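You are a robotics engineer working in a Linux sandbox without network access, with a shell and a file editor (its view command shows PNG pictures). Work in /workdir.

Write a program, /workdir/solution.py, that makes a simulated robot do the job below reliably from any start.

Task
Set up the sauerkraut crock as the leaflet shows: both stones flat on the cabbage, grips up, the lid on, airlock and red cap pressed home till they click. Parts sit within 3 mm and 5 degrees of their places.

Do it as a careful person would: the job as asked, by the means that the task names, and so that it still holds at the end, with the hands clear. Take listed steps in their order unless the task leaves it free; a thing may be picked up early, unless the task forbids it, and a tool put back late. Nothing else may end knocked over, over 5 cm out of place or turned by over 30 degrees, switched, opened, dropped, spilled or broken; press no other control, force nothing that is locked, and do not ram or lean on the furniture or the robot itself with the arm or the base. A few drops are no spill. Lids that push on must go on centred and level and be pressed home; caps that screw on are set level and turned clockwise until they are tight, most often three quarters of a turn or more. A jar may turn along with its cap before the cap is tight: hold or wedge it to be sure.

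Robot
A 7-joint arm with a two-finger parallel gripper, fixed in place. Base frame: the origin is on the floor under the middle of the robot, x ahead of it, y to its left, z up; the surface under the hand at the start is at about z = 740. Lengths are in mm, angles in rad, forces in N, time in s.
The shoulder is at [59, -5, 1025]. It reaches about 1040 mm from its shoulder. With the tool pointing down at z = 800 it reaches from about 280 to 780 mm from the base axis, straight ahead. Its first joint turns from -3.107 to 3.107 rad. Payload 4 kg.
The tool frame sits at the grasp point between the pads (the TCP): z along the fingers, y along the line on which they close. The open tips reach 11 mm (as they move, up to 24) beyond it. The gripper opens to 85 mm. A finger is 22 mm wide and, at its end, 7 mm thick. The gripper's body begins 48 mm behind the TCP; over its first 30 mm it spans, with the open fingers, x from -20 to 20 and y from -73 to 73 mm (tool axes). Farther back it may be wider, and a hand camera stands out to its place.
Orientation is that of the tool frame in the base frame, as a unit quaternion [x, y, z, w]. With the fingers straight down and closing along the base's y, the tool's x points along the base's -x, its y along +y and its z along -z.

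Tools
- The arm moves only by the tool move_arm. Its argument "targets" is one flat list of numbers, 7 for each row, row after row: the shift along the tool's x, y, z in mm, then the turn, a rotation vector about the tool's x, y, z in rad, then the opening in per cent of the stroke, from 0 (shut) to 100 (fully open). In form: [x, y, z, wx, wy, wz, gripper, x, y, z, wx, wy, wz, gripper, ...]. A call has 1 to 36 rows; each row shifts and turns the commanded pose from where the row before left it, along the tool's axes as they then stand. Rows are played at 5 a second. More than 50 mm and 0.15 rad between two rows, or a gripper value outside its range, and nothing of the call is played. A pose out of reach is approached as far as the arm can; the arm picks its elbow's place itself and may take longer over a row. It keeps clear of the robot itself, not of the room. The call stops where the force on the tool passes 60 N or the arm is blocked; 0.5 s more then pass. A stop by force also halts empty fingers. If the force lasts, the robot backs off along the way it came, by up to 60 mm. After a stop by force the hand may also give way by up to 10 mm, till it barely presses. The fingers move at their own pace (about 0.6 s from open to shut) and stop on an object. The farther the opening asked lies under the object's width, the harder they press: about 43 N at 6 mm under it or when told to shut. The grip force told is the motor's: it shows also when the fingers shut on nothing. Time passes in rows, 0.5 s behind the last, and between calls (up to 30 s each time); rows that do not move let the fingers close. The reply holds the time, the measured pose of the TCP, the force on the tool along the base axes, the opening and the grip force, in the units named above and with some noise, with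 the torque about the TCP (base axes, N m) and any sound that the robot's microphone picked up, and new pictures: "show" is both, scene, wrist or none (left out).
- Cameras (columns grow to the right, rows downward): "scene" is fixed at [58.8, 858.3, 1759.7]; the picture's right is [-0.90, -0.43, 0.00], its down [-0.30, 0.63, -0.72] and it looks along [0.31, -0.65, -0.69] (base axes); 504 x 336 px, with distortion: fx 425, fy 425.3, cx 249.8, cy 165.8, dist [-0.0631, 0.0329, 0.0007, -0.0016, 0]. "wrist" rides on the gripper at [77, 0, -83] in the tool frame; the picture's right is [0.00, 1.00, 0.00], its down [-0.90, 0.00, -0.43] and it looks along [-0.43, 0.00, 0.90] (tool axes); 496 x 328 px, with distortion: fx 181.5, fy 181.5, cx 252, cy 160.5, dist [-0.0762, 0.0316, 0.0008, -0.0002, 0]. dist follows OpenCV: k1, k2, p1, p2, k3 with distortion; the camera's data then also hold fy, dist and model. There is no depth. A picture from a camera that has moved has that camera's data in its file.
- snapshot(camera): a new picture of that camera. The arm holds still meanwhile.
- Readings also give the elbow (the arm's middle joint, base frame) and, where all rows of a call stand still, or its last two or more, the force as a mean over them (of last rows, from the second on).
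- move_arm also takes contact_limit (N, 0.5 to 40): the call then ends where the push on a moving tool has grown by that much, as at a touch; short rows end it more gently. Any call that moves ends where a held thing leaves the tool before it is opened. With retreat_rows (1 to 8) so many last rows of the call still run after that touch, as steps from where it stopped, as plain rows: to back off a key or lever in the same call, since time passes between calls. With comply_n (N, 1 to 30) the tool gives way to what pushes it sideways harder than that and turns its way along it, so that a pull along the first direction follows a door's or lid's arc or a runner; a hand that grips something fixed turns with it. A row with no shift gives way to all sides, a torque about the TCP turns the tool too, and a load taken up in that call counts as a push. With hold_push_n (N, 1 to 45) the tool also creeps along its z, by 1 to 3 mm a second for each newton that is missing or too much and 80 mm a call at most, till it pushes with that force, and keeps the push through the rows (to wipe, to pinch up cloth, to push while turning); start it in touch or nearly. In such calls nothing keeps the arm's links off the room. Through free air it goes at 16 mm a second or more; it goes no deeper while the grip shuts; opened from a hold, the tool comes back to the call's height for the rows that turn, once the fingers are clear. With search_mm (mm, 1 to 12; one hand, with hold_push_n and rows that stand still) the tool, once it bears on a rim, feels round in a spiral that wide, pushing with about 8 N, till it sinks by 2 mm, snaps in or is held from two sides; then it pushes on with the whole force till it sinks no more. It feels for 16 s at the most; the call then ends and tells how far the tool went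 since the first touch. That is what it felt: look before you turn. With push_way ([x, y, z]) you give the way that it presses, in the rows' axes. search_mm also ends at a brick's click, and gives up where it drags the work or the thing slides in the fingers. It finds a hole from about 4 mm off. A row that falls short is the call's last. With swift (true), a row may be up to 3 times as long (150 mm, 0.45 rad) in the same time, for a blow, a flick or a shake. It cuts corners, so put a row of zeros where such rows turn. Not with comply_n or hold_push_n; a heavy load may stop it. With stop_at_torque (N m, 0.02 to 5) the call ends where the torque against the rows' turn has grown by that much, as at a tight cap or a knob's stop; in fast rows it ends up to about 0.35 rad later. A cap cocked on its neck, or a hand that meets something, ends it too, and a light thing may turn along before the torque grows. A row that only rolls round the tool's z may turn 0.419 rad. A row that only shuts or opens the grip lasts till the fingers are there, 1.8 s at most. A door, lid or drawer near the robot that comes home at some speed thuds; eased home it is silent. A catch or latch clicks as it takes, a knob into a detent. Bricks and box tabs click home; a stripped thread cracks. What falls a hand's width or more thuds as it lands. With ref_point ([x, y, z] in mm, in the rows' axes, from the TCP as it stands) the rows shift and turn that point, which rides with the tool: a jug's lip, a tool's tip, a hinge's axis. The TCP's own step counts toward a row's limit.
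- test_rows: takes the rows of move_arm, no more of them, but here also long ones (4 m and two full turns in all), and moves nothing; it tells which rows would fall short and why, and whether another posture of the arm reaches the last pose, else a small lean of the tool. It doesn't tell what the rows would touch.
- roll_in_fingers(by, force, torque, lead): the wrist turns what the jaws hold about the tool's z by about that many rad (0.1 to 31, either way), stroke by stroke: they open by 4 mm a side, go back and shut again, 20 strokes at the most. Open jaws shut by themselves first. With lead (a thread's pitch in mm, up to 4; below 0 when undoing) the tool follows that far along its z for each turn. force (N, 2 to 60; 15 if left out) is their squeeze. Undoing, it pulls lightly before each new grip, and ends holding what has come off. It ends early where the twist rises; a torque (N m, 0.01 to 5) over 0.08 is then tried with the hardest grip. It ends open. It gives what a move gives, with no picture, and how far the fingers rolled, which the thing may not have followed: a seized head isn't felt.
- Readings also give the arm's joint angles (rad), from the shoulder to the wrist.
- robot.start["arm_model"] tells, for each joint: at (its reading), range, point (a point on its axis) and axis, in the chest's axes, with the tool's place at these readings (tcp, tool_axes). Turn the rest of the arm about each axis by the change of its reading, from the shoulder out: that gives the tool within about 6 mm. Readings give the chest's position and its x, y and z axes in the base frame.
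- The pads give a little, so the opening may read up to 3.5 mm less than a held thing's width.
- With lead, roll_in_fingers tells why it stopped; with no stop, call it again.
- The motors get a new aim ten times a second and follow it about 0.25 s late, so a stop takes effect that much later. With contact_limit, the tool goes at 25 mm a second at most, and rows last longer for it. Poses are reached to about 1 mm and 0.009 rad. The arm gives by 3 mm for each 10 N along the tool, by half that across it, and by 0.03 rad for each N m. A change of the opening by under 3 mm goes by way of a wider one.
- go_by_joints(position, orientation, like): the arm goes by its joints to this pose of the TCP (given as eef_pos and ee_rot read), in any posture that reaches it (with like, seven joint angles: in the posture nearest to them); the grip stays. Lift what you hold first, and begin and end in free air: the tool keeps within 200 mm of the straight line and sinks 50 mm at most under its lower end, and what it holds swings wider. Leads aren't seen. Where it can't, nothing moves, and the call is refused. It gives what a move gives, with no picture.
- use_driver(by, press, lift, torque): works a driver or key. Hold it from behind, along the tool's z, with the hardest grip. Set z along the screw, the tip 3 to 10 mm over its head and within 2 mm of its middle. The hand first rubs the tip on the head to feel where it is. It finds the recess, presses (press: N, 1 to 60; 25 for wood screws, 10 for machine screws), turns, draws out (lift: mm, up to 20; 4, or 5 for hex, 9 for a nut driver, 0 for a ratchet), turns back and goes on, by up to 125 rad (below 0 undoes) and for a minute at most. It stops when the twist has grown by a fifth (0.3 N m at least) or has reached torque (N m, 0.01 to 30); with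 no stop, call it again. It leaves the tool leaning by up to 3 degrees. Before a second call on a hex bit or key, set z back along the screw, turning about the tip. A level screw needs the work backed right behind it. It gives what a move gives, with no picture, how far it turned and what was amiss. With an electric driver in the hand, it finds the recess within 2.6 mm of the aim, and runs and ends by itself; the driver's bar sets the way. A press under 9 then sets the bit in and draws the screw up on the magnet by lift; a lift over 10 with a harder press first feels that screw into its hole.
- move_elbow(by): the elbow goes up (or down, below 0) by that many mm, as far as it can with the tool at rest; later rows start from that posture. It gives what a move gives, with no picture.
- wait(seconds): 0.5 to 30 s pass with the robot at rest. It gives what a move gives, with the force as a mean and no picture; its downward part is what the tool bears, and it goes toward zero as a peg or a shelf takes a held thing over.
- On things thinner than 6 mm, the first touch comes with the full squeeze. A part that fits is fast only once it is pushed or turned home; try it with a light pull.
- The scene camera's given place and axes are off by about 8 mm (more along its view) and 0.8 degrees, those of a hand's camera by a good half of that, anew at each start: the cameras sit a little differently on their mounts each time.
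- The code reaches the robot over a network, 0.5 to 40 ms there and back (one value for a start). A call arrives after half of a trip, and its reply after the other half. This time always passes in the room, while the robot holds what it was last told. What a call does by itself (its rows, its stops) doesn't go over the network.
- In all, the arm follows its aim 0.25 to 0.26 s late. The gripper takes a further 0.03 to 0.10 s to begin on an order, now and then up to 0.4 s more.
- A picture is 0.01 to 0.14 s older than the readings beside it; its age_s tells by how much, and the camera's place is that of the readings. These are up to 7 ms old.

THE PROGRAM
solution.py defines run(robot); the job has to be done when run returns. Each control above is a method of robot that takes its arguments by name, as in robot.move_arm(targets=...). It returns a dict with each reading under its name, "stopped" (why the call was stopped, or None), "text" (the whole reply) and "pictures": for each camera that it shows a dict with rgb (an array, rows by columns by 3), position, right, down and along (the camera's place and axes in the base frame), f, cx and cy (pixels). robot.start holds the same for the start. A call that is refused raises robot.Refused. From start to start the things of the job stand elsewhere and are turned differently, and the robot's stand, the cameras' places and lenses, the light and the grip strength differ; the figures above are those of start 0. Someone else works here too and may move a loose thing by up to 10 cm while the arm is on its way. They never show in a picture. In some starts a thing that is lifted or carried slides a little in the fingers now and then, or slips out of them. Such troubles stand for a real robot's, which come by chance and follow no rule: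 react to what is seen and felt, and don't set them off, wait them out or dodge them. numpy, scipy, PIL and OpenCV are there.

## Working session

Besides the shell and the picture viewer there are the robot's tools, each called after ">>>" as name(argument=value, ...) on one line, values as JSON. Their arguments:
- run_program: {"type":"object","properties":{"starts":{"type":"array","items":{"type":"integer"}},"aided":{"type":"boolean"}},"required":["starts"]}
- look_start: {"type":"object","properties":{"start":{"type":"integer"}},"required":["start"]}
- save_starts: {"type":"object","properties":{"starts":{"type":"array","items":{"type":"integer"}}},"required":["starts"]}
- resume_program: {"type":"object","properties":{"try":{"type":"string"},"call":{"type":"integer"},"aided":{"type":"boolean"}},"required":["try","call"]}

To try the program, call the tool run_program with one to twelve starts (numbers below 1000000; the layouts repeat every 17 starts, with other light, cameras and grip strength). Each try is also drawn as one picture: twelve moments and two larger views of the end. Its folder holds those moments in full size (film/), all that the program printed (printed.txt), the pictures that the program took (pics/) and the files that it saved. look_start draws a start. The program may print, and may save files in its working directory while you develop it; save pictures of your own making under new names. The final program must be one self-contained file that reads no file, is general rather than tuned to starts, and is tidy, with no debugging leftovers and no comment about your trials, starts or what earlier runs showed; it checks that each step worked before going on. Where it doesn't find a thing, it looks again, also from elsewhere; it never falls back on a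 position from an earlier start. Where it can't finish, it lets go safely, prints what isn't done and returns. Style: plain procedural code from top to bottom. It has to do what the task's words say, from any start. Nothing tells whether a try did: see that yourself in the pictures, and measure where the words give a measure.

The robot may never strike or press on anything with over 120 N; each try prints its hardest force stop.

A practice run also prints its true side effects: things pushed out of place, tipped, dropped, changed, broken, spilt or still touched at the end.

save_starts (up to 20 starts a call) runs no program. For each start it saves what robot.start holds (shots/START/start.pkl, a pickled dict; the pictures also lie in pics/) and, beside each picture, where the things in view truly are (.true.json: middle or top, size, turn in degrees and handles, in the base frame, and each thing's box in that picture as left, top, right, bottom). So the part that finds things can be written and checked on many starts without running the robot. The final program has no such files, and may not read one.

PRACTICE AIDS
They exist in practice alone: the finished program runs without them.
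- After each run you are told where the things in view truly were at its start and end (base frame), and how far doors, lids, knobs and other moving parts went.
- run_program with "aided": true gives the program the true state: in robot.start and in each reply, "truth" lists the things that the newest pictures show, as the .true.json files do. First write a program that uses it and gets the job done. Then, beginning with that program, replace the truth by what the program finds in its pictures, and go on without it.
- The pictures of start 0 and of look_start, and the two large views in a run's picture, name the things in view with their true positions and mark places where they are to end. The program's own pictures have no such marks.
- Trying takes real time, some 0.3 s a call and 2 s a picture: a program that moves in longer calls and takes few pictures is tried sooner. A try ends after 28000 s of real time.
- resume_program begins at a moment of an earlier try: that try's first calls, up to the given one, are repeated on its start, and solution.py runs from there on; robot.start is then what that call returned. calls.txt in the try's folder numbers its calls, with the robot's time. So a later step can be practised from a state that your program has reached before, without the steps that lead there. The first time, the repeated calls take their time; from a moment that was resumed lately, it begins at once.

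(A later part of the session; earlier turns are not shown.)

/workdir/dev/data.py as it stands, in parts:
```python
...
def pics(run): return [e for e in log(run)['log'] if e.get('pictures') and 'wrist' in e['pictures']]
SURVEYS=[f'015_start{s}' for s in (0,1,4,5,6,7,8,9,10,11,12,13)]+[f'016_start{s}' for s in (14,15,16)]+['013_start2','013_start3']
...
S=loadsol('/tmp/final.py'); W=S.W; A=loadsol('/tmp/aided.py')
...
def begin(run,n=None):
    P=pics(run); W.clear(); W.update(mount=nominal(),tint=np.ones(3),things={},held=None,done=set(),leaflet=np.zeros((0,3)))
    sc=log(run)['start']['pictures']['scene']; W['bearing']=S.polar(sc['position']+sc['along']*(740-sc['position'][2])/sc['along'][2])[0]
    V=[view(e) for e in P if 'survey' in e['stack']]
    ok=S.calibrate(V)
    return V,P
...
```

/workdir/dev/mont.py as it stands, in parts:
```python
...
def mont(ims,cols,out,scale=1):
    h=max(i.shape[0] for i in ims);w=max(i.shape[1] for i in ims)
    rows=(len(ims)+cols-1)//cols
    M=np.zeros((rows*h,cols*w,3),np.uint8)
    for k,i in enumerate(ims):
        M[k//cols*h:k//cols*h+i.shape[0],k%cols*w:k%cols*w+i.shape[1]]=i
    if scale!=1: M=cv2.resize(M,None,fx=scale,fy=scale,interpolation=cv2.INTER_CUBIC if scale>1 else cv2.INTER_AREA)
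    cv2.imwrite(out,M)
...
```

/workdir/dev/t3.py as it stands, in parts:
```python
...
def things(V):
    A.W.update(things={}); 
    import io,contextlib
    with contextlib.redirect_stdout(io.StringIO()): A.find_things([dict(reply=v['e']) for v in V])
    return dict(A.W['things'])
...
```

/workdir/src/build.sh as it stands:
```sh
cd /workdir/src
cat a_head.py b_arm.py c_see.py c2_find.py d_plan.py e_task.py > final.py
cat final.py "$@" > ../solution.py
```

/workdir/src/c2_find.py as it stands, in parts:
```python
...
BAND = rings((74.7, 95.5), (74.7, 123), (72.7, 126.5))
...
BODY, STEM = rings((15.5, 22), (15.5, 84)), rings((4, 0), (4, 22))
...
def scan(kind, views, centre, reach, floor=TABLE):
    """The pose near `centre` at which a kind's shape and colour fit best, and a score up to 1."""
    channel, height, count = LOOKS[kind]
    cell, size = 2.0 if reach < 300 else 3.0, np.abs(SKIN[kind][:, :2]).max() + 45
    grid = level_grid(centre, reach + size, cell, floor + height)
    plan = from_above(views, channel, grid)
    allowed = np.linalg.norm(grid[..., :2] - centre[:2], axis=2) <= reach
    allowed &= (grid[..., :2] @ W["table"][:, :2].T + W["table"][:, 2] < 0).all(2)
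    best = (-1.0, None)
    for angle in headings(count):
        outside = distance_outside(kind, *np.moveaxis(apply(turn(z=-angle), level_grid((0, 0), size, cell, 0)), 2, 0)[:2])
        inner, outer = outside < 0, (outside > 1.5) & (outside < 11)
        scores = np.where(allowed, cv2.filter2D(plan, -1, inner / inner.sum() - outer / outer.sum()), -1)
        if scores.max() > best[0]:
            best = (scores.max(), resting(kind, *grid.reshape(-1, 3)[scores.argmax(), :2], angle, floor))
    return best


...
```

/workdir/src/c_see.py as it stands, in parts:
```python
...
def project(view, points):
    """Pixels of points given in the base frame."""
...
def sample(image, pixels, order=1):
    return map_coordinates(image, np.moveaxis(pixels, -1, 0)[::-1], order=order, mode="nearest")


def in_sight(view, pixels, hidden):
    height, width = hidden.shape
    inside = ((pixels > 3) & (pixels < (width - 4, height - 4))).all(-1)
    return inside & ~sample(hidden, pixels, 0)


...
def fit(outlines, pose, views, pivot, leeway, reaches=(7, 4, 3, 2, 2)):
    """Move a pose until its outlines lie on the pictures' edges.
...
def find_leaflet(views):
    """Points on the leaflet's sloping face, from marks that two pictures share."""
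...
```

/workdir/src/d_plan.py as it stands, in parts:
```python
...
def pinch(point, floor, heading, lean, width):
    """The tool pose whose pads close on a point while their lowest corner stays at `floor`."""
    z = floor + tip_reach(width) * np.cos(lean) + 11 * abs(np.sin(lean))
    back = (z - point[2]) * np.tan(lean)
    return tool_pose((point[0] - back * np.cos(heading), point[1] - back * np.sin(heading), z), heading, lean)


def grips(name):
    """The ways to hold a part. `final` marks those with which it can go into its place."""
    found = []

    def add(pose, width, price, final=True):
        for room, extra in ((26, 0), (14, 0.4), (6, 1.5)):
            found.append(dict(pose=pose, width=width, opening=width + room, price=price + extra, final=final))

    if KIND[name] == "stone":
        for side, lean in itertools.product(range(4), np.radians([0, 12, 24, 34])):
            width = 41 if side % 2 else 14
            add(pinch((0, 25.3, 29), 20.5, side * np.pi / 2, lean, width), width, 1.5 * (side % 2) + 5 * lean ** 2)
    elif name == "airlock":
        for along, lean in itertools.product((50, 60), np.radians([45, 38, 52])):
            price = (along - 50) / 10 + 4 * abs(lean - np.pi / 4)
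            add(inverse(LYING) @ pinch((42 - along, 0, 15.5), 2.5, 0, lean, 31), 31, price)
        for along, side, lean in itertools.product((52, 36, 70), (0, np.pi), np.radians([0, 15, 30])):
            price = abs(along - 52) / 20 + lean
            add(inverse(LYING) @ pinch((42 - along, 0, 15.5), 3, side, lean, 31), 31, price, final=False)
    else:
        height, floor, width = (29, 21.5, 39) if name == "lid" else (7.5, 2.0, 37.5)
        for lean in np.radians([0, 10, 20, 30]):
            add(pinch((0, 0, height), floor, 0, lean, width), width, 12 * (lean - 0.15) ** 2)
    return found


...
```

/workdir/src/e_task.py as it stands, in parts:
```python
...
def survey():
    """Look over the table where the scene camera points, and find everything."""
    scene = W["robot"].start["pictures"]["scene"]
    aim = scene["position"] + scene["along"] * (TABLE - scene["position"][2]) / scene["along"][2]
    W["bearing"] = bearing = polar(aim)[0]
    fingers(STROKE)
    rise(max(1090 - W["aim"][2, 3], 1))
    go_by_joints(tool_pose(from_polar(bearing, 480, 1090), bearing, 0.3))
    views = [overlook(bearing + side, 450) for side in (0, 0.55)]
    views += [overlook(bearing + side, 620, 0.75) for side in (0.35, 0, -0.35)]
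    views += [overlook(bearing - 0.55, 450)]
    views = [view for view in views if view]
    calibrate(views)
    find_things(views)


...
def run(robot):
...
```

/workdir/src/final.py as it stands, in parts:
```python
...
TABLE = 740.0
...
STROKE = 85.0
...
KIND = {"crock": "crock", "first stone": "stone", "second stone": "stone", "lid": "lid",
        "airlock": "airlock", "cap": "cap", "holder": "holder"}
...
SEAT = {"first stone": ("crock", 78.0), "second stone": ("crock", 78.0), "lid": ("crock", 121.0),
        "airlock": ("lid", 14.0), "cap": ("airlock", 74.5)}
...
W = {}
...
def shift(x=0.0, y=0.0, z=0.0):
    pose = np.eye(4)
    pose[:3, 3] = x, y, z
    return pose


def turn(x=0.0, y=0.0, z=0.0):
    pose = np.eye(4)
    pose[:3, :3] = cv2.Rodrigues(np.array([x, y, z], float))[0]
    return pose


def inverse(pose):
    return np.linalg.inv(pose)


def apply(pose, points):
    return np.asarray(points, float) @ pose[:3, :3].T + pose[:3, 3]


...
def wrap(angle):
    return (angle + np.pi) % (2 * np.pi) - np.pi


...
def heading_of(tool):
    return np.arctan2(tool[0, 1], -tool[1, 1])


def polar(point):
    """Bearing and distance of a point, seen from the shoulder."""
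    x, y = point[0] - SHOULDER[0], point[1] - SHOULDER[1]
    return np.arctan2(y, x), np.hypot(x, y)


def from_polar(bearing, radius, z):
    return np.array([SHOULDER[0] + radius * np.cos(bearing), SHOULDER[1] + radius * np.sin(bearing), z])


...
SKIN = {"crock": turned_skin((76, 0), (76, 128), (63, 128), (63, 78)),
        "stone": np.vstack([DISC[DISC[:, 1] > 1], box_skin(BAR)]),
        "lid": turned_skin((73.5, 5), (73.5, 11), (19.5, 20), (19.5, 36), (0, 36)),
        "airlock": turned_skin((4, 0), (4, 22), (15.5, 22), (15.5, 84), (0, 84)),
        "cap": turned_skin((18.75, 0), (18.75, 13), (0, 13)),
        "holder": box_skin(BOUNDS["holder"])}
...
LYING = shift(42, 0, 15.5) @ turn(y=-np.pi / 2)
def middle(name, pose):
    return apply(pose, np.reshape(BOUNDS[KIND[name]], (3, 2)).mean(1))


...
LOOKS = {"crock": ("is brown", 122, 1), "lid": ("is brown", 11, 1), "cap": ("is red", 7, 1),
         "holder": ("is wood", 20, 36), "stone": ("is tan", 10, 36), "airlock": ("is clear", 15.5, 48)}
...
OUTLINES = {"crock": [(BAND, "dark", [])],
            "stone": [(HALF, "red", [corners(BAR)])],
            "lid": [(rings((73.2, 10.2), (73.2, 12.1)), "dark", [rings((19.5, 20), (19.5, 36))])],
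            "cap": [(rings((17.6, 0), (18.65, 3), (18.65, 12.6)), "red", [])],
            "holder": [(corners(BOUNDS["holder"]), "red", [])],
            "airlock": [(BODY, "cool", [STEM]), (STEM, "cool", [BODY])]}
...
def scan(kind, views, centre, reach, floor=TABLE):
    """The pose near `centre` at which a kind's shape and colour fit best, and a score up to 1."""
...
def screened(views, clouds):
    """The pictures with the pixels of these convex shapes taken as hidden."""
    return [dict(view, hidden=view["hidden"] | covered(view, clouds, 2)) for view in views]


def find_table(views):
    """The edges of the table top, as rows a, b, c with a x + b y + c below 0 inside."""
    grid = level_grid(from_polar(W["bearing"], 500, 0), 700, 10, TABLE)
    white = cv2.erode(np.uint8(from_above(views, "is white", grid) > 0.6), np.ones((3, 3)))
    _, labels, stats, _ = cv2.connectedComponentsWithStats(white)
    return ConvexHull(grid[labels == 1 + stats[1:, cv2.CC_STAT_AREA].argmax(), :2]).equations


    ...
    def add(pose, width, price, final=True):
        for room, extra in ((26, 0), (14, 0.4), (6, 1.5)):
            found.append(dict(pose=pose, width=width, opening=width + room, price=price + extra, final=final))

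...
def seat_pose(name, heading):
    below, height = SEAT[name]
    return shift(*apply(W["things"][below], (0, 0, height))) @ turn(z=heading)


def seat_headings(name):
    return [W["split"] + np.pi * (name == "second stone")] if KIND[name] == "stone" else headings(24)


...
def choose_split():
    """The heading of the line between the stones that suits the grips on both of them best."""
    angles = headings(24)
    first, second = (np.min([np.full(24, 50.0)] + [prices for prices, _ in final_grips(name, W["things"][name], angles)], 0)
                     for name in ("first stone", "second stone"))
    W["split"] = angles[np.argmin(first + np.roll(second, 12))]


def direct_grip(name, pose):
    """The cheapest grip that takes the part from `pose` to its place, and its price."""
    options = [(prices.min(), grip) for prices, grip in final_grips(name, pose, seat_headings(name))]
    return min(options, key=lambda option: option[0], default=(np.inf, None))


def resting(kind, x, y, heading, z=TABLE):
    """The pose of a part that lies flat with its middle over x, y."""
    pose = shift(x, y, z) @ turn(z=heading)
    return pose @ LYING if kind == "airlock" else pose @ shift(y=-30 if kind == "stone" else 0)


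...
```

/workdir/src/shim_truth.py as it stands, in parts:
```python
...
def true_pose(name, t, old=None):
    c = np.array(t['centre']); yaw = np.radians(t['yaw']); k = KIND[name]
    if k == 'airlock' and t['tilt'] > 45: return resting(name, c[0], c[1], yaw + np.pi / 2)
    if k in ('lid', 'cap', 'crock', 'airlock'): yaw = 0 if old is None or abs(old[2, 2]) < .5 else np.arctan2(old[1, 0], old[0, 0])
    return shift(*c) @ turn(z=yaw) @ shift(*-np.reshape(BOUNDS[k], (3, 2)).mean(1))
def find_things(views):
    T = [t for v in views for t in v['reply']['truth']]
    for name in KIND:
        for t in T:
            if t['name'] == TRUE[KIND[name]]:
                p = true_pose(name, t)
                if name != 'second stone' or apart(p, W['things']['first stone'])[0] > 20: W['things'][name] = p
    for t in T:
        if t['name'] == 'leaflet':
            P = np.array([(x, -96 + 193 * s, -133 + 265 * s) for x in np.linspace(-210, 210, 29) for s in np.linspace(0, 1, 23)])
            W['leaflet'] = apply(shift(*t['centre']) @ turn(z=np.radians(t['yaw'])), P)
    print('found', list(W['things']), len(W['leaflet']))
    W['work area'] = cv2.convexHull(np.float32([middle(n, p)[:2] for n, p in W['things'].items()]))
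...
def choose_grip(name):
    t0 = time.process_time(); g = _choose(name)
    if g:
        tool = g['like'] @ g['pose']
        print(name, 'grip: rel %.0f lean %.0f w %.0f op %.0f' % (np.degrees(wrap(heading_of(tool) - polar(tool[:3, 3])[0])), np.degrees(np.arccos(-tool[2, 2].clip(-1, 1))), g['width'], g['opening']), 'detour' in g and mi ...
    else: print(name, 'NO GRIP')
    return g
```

```bash
cd /workdir/dev; echo "NEW=[f'017_start{s}' for s in range(17,26)]" >> data.py; cat > t5.py <<'E'
from data import *
from t3 import things
import time
np.set_printoptions(precision=1)
def err(n,p,T):
    k=S.KIND[n]; t=min([T[m] for m in T if S.KIND[m]==k],key=lambda q:np.linalg.norm(S.middle(n,q)-S.middle(n,p)))
    d=np.linalg.norm(S.middle(n,t)-S.middle(n,p))
    ax=2 if k=='airlock' else 0
    a=np.degrees(S.wrap(np.arctan2(p[1,ax],p[0,ax])-np.arctan2(t[1,ax],t[0,ax])))
    if k=='holder': a=(a+45)%90-45
    return d,(a if k in('stone','holder','airlock') else 0)
def one(run):
    V,P=begin(run); T=things(V); t0=time.time()
    W['table']=S.find_table(V); c=S.from_polar(W['bearing'],520,0)
    out=''; VV=V
    for n in ('crock','lid','cap','holder','first stone','second stone','airlock'):
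        k=S.KIND[n]
        sc,p=S.scan(k,VV,c,520)
        p2,sh=S.fit(S.OUTLINES[k],p,VV,S.shift(*S.middle(n,p)),(5,5,0,0,0,.1*(S.LOOKS[k][2]>1)),(3,2,2,2))
        VV=S.screened(VV,[S.apply(p2,S.SKIN[k])])
        if n=='crock':
            W['leaflet']=S.find_leaflet(VV); VV=S.screened(VV,[W['leaflet']] if len(W['leaflet']) else [])
            out+='L%.0f '%(np.linalg.norm(W['leaflet'].mean(0)-A.W['leaflet'].mean(0)) if len(W['leaflet']) else -1)
        sc2,q=S.scan(k,VV,c,520) if n!='first stone' else (0,0)
        out+='%s %.2f/%.2f %.1f,%.0f|'%(n[:2],sc,sc2,*err(n,p2,T))
    return run[9:]+' '+out
if __name__=='__main__':
    from multiprocessing import Pool
    cv2.setNumThreads(1)
    for o in Pool(2).map(one,NEW+SURVEYS): print(o)
E
OMP_NUM_THREADS=1 python t5.py
```

```text
17 L19 cr 0.45/0.08 3.0,0|li 0.81/0.16 4.5,0|ca 0.87/0.16 2.9,0|ho 0.71/0.30 3.3,0|fi 0.72/0.00 4.4,-1|se 0.72/0.20 3.1,-0|ai 0.61/0.18 2.3,-2|
18 L22 cr 0.61/0.11 0.4,0|li 0.80/0.16 2.1,0|ca 0.81/0.15 1.7,0|ho 0.74/0.29 1.6,-0|fi 0.72/0.00 2.3,1|se 0.67/0.20 2.9,0|ai 0.53/0.31 1.2,0|
19 L20 cr 0.53/0.09 2.8,0|li 0.82/0.15 5.7,0|ca 0.82/0.15 4.9,0|ho 0.65/0.22 3.7,0|fi 0.66/0.00 5.1,-1|se 0.65/0.20 4.3,1|ai 0.39/0.17 3.4,1|
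20 L21 cr 0.55/0.10 1.5,0|li 0.84/0.15 2.9,0|ca 0.85/0.15 2.3,0|ho 0.76/0.24 2.8,-0|fi 0.83/0.00 3.4,-0|se 0.80/0.20 2.0,1|ai 0.51/0.18 0.9,1|
21 L29 cr 0.60/0.09 1.5,0|li 0.84/0.15 1.8,0|ca 0.84/0.15 1.2,0|ho 0.76/0.26 0.9,0|fi 0.81/0.00 2.1,-0|se 0.76/0.19 1.4,-0|ai 0.62/0.17 2.2,0|
22 L13 cr 0.56/0.09 2.1,0|li 0.79/0.16 3.7,0|ca 0.83/0.15 5.0,0|ho 0.48/0.16 2.9,-0|fi 0.78/0.00 2.4,2|se 0.72/0.23 3.7,0|ai 0.37/0.19 4.5,178|
23 L22 cr 0.59/0.11 2.1,0|li 0.81/0.16 2.6,0|ca 0.86/0.15 2.5,0|ho 0.79/0.28 2.8,-1|fi 0.84/0.00 2.1,0|se 0.70/0.21 5.2,0|ai 0.61/0.35 2.0,1|
24 L29 cr 0.55/0.10 2.6,0|li 0.67/0.15 1.6,0|ca 0.85/0.15 3.3,0|ho 0.46/0.16 2.6,1|fi 0.85/0.00 1.8,0|se 0.80/0.20 2.6,-0|ai 0.54/0.15 3.0,0|
25 L813 cr 0.48/0.09 2.7,0|li 0.79/0.16 5.8,0|ca 0.82/0.15 3.7,0|ho 0.66/0.20 4.4,1|fi 0.82/0.00 3.7,1|se 0.80/0.20 3.5,0|ai 0.43/0.13 5.1,-0|
0 L20 cr 0.14/0.14 653.3,0|li 0.74/0.16 5.5,0|ca 0.84/0.17 3.6,0|ho 0.63/0.21 5.2,-0|fi 0.83/0.00 4.1,-0|se 0.73/0.29 3.9,0|ai 0.46/0.18 4.3,-1|
1 L21 cr 0.57/0.10 1.0,0|li 0.74/0.15 0.5,0|ca 0.67/0.16 1.1,0|ho 0.72/0.30 0.5,-0|fi 0.74/0.00 1.5,1|se 0.71/0.20 1.8,-1|ai 0.53/0.17 21.5,-178|
4 L27 cr 0.54/0.09 0.5,0|li 0.79/0.15 0.5,0|ca 0.87/0.15 0.7,0|ho 0.56/0.26 1.3,1|fi 0.69/0.00 3.2,-4|se 0.67/0.19 0.9,0|ai 0.37/0.22 0.7,0|
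5 L16 cr 0.52/0.10 2.3,0|li 0.78/0.15 1.1,0|ca 0.85/0.16 1.9,0|ho 0.63/0.30 0.9,-1|fi 0.70/0.00 2.1,1|se 0.68/0.19 1.8,-0|ai 0.34/0.18 1.6,176|
6 L23 cr 0.61/0.09 1.4,0|li 0.81/0.16 1.4,0|ca 0.84/0.16 1.7,0|ho 0.63/0.23 1.7,1|fi 0.79/0.00 2.7,-0|se 0.74/0.20 1.4,-0|ai 0.51/0.50 0.9,0|
7 L95 cr 0.54/0.18 1.8,0|li 0.76/0.15 3.8,0|ca 0.83/0.15 2.3,0|ho 0.52/0.20 3.4,0|fi 0.82/0.00 3.1,-1|se 0.82/0.20 3.7,-0|ai 0.54/0.17 4.2,0|
8 L-1 cr 0.57/0.10 3.2,0|li 0.88/0.17 6.8,0|ca 0.87/0.33 3.9,0|ho 0.64/0.27 3.0,0|fi 0.73/0.00 2.4,0|se 0.67/0.59 3.9,0|ai 0.32/0.18 3.5,-0|
9 L167 cr 0.57/0.09 0.5,0|li 0.80/0.14 1.8,0|ca 0.85/0.16 1.7,0|ho 0.52/0.25 1.2,0|fi 0.77/0.00 1.5,1|se 0.75/0.19 1.2,1|ai 0.47/0.20 2.2,-0|
10 L23 cr 0.58/0.09 0.3,0|li 0.81/0.16 0.9,0|ca 0.88/0.15 1.0,0|ho 0.71/0.32 0.5,0|fi 0.73/0.00 0.4,0|se 0.69/0.19 0.7,-0|ai 0.69/0.44 0.6,0|
11 L-1 cr 0.56/0.10 3.7,0|li 0.87/0.30 4.8,0|ca 0.82/0.29 3.2,0|ho 0.57/0.32 5.9,0|fi 0.67/0.00 3.4,-1|se 0.62/0.53 3.7,2|ai 0.46/0.17 4.8,-2|
12 L-1 cr 0.58/0.10 2.5,0|li 0.86/0.27 4.7,0|ca 0.87/0.31 3.3,0|ho 0.72/0.26 2.4,-0|fi 0.76/0.00 2.7,-0|se 0.74/0.48 3.1,1|ai 0.60/0.17 2.4,2|
13 L1211 cr 0.54/0.09 1.8,0|li 0.78/0.14 2.6,0|ca 0.87/0.16 2.0,0|ho 0.59/0.21 2.9,-0|fi 0.80/0.00 1.6,0|se 0.79/0.20 1.6,1|ai 0.44/0.17 1.3,-0|
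14 L28 cr 0.52/0.09 2.0,0|li 0.79/0.15 2.1,0|ca 0.86/0.16 2.7,0|ho 0.64/0.20 2.6,0|fi 0.88/0.00 3.1,-0|se 0.86/0.19 3.7,-1|ai 0.52/0.30 3.4,-0|
15 L-1 cr 0.56/0.11 2.5,0|li 0.88/0.32 3.3,0|ca 0.88/0.21 1.5,0|ho 0.64/0.25 3.0,-0|fi 0.70/0.00 1.9,-0|se 0.67/0.56 2.8,-0|ai 0.52/0.18 2.3,-1|
16 L17 cr 0.25/0.08 2.9,0|li 0.81/0.15 4.2,0|ca 0.85/0.15 2.5,0|ho 0.71/0.33 1.9,1|fi 0.78/0.00 2.7,1|se 0.75/0.19 4.3,-0|ai 0.55/0.18 1.9,2|
2 L18 cr 0.54/0.08 1.5,0|li 0.85/0.15 1.5,0|ca 0.84/0.16 2.6,0|ho 0.59/0.31 2.8,1|fi 0.69/0.00 2.3,1|se 0.69/0.23 2.6,-1|ai 0.28/0.18 16.3,-176|
3 L43 cr 0.54/0.09 2.6,0|li 0.80/0.15 2.6,0|ca 0.87/0.16 2.1,0|ho 0.69/0.32 2.9,1|fi 0.83/0.00 2.7,-0|se 0.75/0.20 3.1,0|ai 0.40/0.18 3.5,-1|
```

```bash
cd /workdir; cat >> src/c2_find.py <<'E'


def stack_of(name):
    """The things that stand and move together with this one."""
    stack = {"crock"} | W["done"]
    return stack if name in stack else {name}


def without_others(name, views):
    """The pictures with the other things, the held part and the leaflet taken as hidden."""
    poses = {other: pose for other, pose in W["things"].items() if other not in stack_of(name)}
    if W["held"]:
        poses[W["held"]] = W["tool"] @ W["in hand"]
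    clouds = [apply(pose, SKIN[KIND[other]]) for other, pose in poses.items()]
    return screened(views, clouds + [W["leaflet"]] * (len(W["leaflet"]) > 0 and "crock" not in stack_of(name)))


def detect(name, views, centre, reach):
    """The pose of a thing that stands on the table, or of the seated lid or cap; None if it isn't seen."""
    kind, views = KIND[name], without_others(name, views)
    seated = name in W["done"]
    score, pose = scan(kind, views, centre, reach, W["things"][name][2, 3] if seated else TABLE)
    outlines = OUTLINES[kind]
    if seated and name == "lid":
        outlines = [(outlines[0][0], "dark", [BAND - (0, 0, SEAT["lid"][1]), BODY + (0, 0, SEAT["airlock"][1])])]
    leeway = (5, 5, 0, 0, 0, 0.1 if LOOKS[kind][2] > 1 else 0)
    pose, share = fit(outlines, pose, views, shift(*middle(name, pose)), leeway, (4, 3, 2, 2))
    W["dbg"] = (score, share)
    if kind == "airlock":
        pose = max(pose, pose @ shift(z=106) @ turn(x=np.pi), key=lambda option: stem_contrast(option, views))
    return pose if score > 0.22 and share > 0.25 else None


def stem_contrast(pose, views):
    """How much the place of the airlock's stem stands out from the table on both its sides."""
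    total = 0.0
    for view in views:
        pixels = np.array([project(view, apply(pose, [(0, y, z) for z in range(2, 13)])) for y in (-8, -2, 2, 8)])
        if in_sight(view, pixels, view["hidden"]).all():
            total -= np.dot((-1, 1, 1, -1), sample(view["red"], pixels).clip(-0.06, 0.02).mean(1))
    return total


def find_things(views, names):
    """Look for these things anywhere on the table."""
    for name in names:
        W["things"].pop(name, None)
    for name in names:
        pose = detect(name, views, from_polar(W["bearing"], 520, 0), 520)
        if pose is not None:
            W["things"][name] = pose
        if name == "crock" and not len(W["leaflet"]):
            W["leaflet"] = find_leaflet(without_others("lid", views))


def relocate(name, view, reach=130):
    """Find a thing again near where it was; tells whether it is there."""
    old = W["things"][name]
    pose = detect(name, [view], middle(name, old), reach)
    if pose is None:
        return False
    if LOOKS[KIND[name]][2] == 1:
        pose = shift(*(pose - old)[:3, 3]) @ old
    step = (pose - old)[:3, 3]
    for other in stack_of(name) if name == "crock" or np.linalg.norm(step) > 4 else ():
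        W["things"][other] = shift(*step) @ W["things"][other]
    W["things"][name] = pose
    return True


def refit(name, outlines, view, leeway, reaches=(4, 3, 2, 2)):
    """Measure a seated part by these outlines; tells whether they were found."""
    old = W["things"][name]
    pose, share = fit(outlines, old, without_others(name, [view]), shift(*middle(name, old)), leeway, reaches)
    W["dbg"] = (0, share)
    if share > 0.4:
        W["things"][name] = pose
    return share > 0.4


def check_hand(view):
    """Measure how the held part sits between the fingers, where it may have slid or swung."""
    kind = KIND[W["held"]]
    outlines = [(cloud, "any" if kind == "stone" else channel, screens) for cloud, channel, screens in OUTLINES[kind]]
    pose, share = fit(outlines, view["tool"] @ W["in hand"], [view], view["tool"], (2, 0, 2, 0, 0.04, 0))
    W["dbg"] = (pose, share)
E
python - <<'E'
p='/workdir/src/c2_find.py'; s=open(p).read()
s=s.replace("allowed = np.linalg.norm(grid[..., :2] - centre[:2], axis=2) <= reach\n    allowed &= ","away = np.linalg.norm(grid[..., :2] - centre[:2], axis=2)\n    allowed = (away <= reach) & ")
s=s.replace("outer / outer.sum()), -1)","outer / outer.sum()), -1)\n        scores -= 0.05 * away / max(reach, 100)")
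open(p,'w').write(s)
p='/workdir/src/e_task.py'; s=open(p).read()
s=s.replace('''    find_things(views)
''','''    W["table"] = find_table(views)
    find_things(views, ["crock", "lid", "cap", "holder", "first stone", "second stone", "airlock"])
''')
open(p,'w').write(s)
E
cd dev; cat > t6.py <<'E'
# plan every layout with the truth
from data import *
from t3 import things
import time,sys
def desc(g):
    if not g: return 'NONE'
    t=g['like']@g['pose']
    return '%d/%d/%d/%d%s'%(np.degrees(S.wrap(S.heading_of(t)-S.polar(t[:3,3])[0])),np.degrees(np.arccos(-t[2,2].clip(-1,1)))+.5,g['width'],g['opening']-g['width'],'D' if 'detour' in g else '')
def one(run):
    V,P=begin(run); T=things(V); W['things']=dict(T); W['table']=S.find_table(V); t0=time.time()
    W['leaflet']=S.find_leaflet(S.without_others('lid',V)) ; W['leaflet']=A.W['leaflet'] if np.linalg.norm(A.W['leaflet'].mean(0)[:2])<1100 else W['leaflet']
    W['work area']=A.W['work area']; W['in hand']=np.eye(4)
    S.choose_split(); out=''
    for n in S.SEAT:
        for _ in range(3):
            pr=S.direct_grip(n,W['things'][n])[0]
            g=S.choose_grip(n); out+=' %s %s(%.1f)'%(n[:2],desc(g),pr)
            if not g or 'detour' not in g: break
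            W['things'][n]=g['detour']
        W['things'][n]=S.seat_pose(n,S.seat_headings(n)[0]); W['done'].add(n)
    return run[9:]+out+' %.0fs'%(time.time()-t0)
if __name__=='__main__':
    from multiprocessing import Pool
    cv2.setNumThreads(1)
    for o in Pool(2).map(one,SURVEYS,1): print(o)
E
python - <<'E'
p='/workdir/src/shim_truth.py'; s=open(p).read()
s=s.replace("def find_things(views):","def find_things(views, names=()):").replace("if t['name'] == 'leaflet':","if t['name'] == 'leaflet' and np.hypot(*t['centre'][:2]) < 1250:").replace("resting(name,","resting(k,")
open(p,'w').write(s)
E
OMP_NUM_THREADS=1 python t6.py
```

```text
0 fi 23/0/14/26(0.1) se -1/0/14/26(0.0) li -7/10/39/26(0.3) ai 23/0/31/26D(inf) ai 46/45/31/26(0.5) ca -7/10/37/26(0.0) 11s
1 fi 0/12/14/26(0.4) se 87/0/14/26(1.0) li -29/10/39/26(0.1) ai 30/0/31/26D(inf) ai 92/45/31/26(1.0) ca -102/10/37/26(0.4) 10s
4 fi 107/0/14/26(0.4) se -10/0/14/26(0.4) li 4/10/39/26(0.0) ai 24/0/31/26D(inf) ai -92/45/31/26(0.7) ca -100/10/37/26(0.4) 9s
5 fi -32/0/14/26(0.1) se -133/0/14/26(0.5) li -6/10/39/26(0.0) ai -70/45/31/26(0.6) ca NONE(inf) 12s
6 fi 3/12/41/26(2.7) se 21/0/14/26(0.9) li 7/10/39/26(0.0) ai 16/0/31/26D(inf) ai -92/45/31/26(0.7) ca -54/10/37/26(0.2) 7s
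7 fi -23/0/14/26(0.1) se 53/0/14/26(0.4) li 59/10/39/26(0.2) ai 8/15/31/26D(inf) ai -92/45/31/26(0.7) ca -5/20/37/26(0.5) 10s
8 fi 7/0/14/26(0.1) se -103/12/14/26(0.8) li 1/30/39/26(1.8) ai NONE(inf) ca 5/20/37/26(1.9) 4s
9 fi 72/12/14/26(1.7) se 141/0/14/26(0.8) li 5/20/39/26(0.6) ai -125/38/31/26(2.0) ca 53/10/37/26(0.2) 9s
10 fi 30/0/14/26(0.2) se -15/0/14/26(0.1) li -7/10/39/26(0.1) ai -43/45/31/26(0.5) ca -4/0/37/26(0.3) 11s
11 fi -14/24/41/26(3.2) se 5/0/14/26(0.2) li 4/10/39/26(0.0) ai -57/15/31/14D(inf) ai 92/45/31/26(0.7) ca 3/10/37/26(0.0) 9s
12 fi 26/0/14/26(0.6) se -27/0/14/26(0.3) li 3/20/39/26(0.8) ai 55/38/31/26(1.0) ca 0/10/37/26(0.0) 8s
13 fi -76/0/14/26(0.3) se -35/0/14/26(0.4) li 4/10/39/26(0.0) ai 1/0/31/26D(inf) ai -92/45/31/26(0.7) ca -5/20/37/26(0.8) 7s
14 fi -46/0/14/26(0.2) se -10/0/14/26(0.1) li 0/10/39/26(0.0) ai -21/15/31/26D(inf) ai -46/45/31/26(0.5) ca -5/10/37/26(0.1) 12s
15 fi -28/0/14/26(0.1) se -104/0/14/26(0.4) li -4/20/39/26(0.5) ai -35/38/31/26(2.2) ca 4/10/37/26(0.0) 6s
16 fi -12/12/14/26(0.5) se -54/0/14/26(0.3) li -4/10/39/26(0.1) ai NONE(inf) ca -2/20/37/26(0.5) 5s
2 fi -95/0/14/26(0.4) se 25/0/14/26(0.1) li -1/10/39/26(0.0) ai 78/38/31/14(4.0) ca 100/20/37/14(1.8) 12s
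3 fi 60/0/14/26(0.2) se 11/0/14/26(0.1) li -3/10/39/26(0.0) ai -25/0/31/26D(inf) ai -92/45/31/26(0.7) ca -5/10/37/26(0.0) 9s
```

```bash
cd /workdir/dev; cat > t4.py <<'E'
from data import *
from t3 import things
ims=[]
for run in SURVEYS:
    V,P=begin(run); T=things(V); im=np.full((300,300,3),255,np.uint8); c=S.middle('airlock',T['airlock']); b,r=S.polar(c)
    F=S.turn(z=-b)@S.shift(*-c)
    def dr(P,col):
        for x,y,z in S.apply(F,P): cv2.circle(im,(int(150-y),int(150-x)),1,col,-1)
    for n,p in T.items():
        if n in('airlock','holder','crock','cap'): dr(S.apply(p,S.SKIN[S.KIND[n]]),(255,0,0) if n=='airlock' else (0,0,200))
    dr(A.W['leaflet'],(0,150,0))
    g=np.linalg.norm(S.apply(T['airlock'],S.SKIN['airlock'])[:,None]-S.apply(T['holder'],S.SKIN['holder']),axis=2).min()
    cv2.putText(im,'%s r%.0f gap%.0f'%(run[9:],r,g),(3,14),0,.5,(0,0,0),1); cv2.rectangle(im,(0,0),(299,299),0); ims.append(im)
mont(ims,6,'/workdir/viz/a.png',.8)
E
python t4.py
```

```text
(no output)
```

View /workdir/viz/a.png

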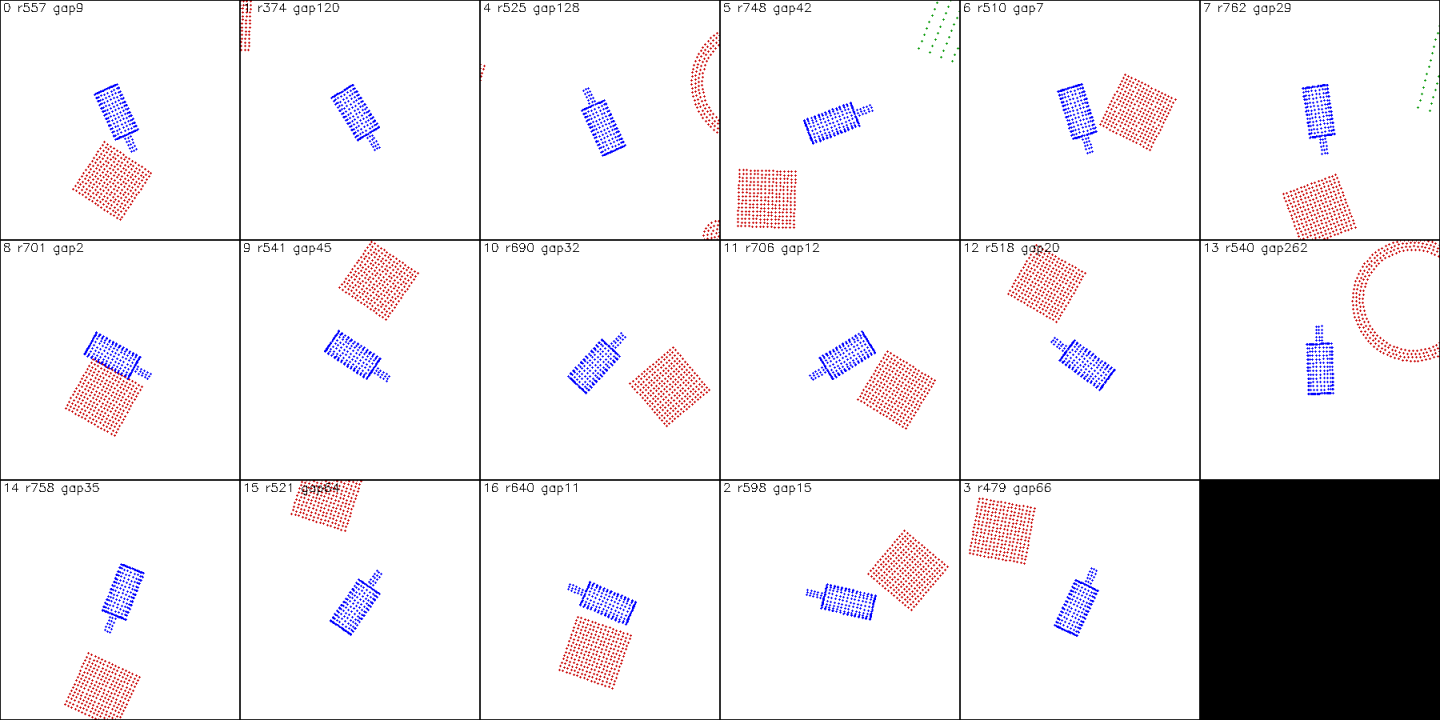

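```bash
cd /workdir; python - <<'E'
p='/workdir/src/d_plan.py'; s=open(p).read()
s=s.replace('''31, price, final=False)
''','''31, price, final=False)
        for side, lean in itertools.product((-np.pi / 2, np.pi / 2), np.radians([0, 12, 24])):
            add(inverse(LYING) @ pinch((-11, 0, 27), 21.5, side, lean, 62), 62, 3 + 2 * lean, final=False)
''')
s=s.replace('opening=width + room,','opening=min(width + room, STROKE),')
s=s.replace('np.radians([0, 10, 20, 30])','np.radians([0, 6, 11, 20, 30])')
open(p,'w').write(s)
E
cd dev; sed -i 's/Pool(2).map(one,SURVEYS,1)/Pool(2).map(one,[r for r in SURVEYS if len(sys.argv)<2 or r[9:] in sys.argv],1)/' t6.py; OMP_NUM_THREADS=1 python t6.py 5 8 16 2
```

```text
multiprocessing.pool.RemoteTraceback: 
"""
Traceback (most recent call last):
  File "/workdir/dev/t6.py", line 10, in one
    V,P=begin(run); T=things(V); W['things']=dict(T); W['table']=S.find_table(V); t0=time.time()
                      ~~~~~~^^^
  File "/workdir/dev/t3.py", line 7, in things
    with contextlib.redirect_stdout(io.StringIO()): A.find_things([dict(reply=v['e']) for v in V])
                                                    ~~~~~~~~~~~~~^^^^^^^^^^^^^^^^^^^^^^^^^^^^^^^^^
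  File "/tmp/aided.py", line 1195, in find_things
    print('found', list(W['things']), len(W['leaflet']))
                                          ~^^^^^^^^^^^
KeyError: 'leaflet'
"""

The above exception was the direct cause of the following exception:

Traceback (most recent call last):
  File "/workdir/dev/t6.py", line 25, in <module>
    for o in Pool(2).map(one,[r for r in SURVEYS if len(sys.argv)<2 or r[9:] in sys.argv],1): print(o)
             ~~~~~~~~~~~^^^^^^^^^^^^^^^^^^^^^^^^^^^^^^^^^^^^^^^^^^^^^^^^^^^^^^^^^^^^^^^^^^^^
KeyError: 'leaflet'
```

```bash
cd /workdir/dev; cat > t4.py <<'E'
from data import *
for run in SURVEYS+NEW[-1:]:
    L={tuple(np.round(t['centre'])[:2].astype(int).tolist()) for e in pics(run) for t in e['truth'] if t['name']=='leaflet'}
    print(run[9:],L,end='; ')
E
python t4.py
```

```text
0 {(912, -24)}; 1 {(857, -248)}; 4 {(920, -43)}; 5 {(968, -69)}; 6 {(939, -133)}; 7 set(); 8 set(); 9 set(); 10 {(914, 196)}; 11 set(); 12 set(); 13 set(); 14 {(947, -121)}; 15 set(); 16 {(975, -47)}; 2 {(979, -17)}; 3 {(974, -67)}; 25 set(); 
```

```bash
cd /workdir/dev; sed -i "s/A.W.update(things={}); /A.W.update(things={},leaflet=np.zeros((0,3)))/" t3.py; sed -i "s/ ; W\['leaflet'\]=A.W\['leaflet'\] if.*$//; s/for r in SURVEYS if/for r in SURVEYS+NEW if/" t6.py; OMP_NUM_THREADS=1 python t6.py 22 25 16 19
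```

```text
16 fi -12/12/14/26(0.5) se -54/0/14/26(0.3) li -4/11/39/26(0.1) ai -22/0/62/23D(inf) ai 46/45/31/26(0.5) ca -2/20/37/26(0.5) 10s
19 fi -95/0/14/26(0.4) se 25/0/14/26(0.1) li -1/11/39/26(0.0) ai 78/38/31/14(4.0) ca 100/20/37/14(1.8) 12s
22 fi -32/0/14/26(0.1) se -133/0/14/26(0.5) li -6/11/39/26(0.1) ai -70/45/31/26(0.6) ca -21/6/37/26(3.1) 11s
25 fi 7/0/14/26(0.1) se -103/12/14/26(0.8) li 1/30/39/26(1.8) ai -30/0/62/23D(inf) ai -91/45/31/26(0.7) ca 5/20/37/26(1.9) 6s
```

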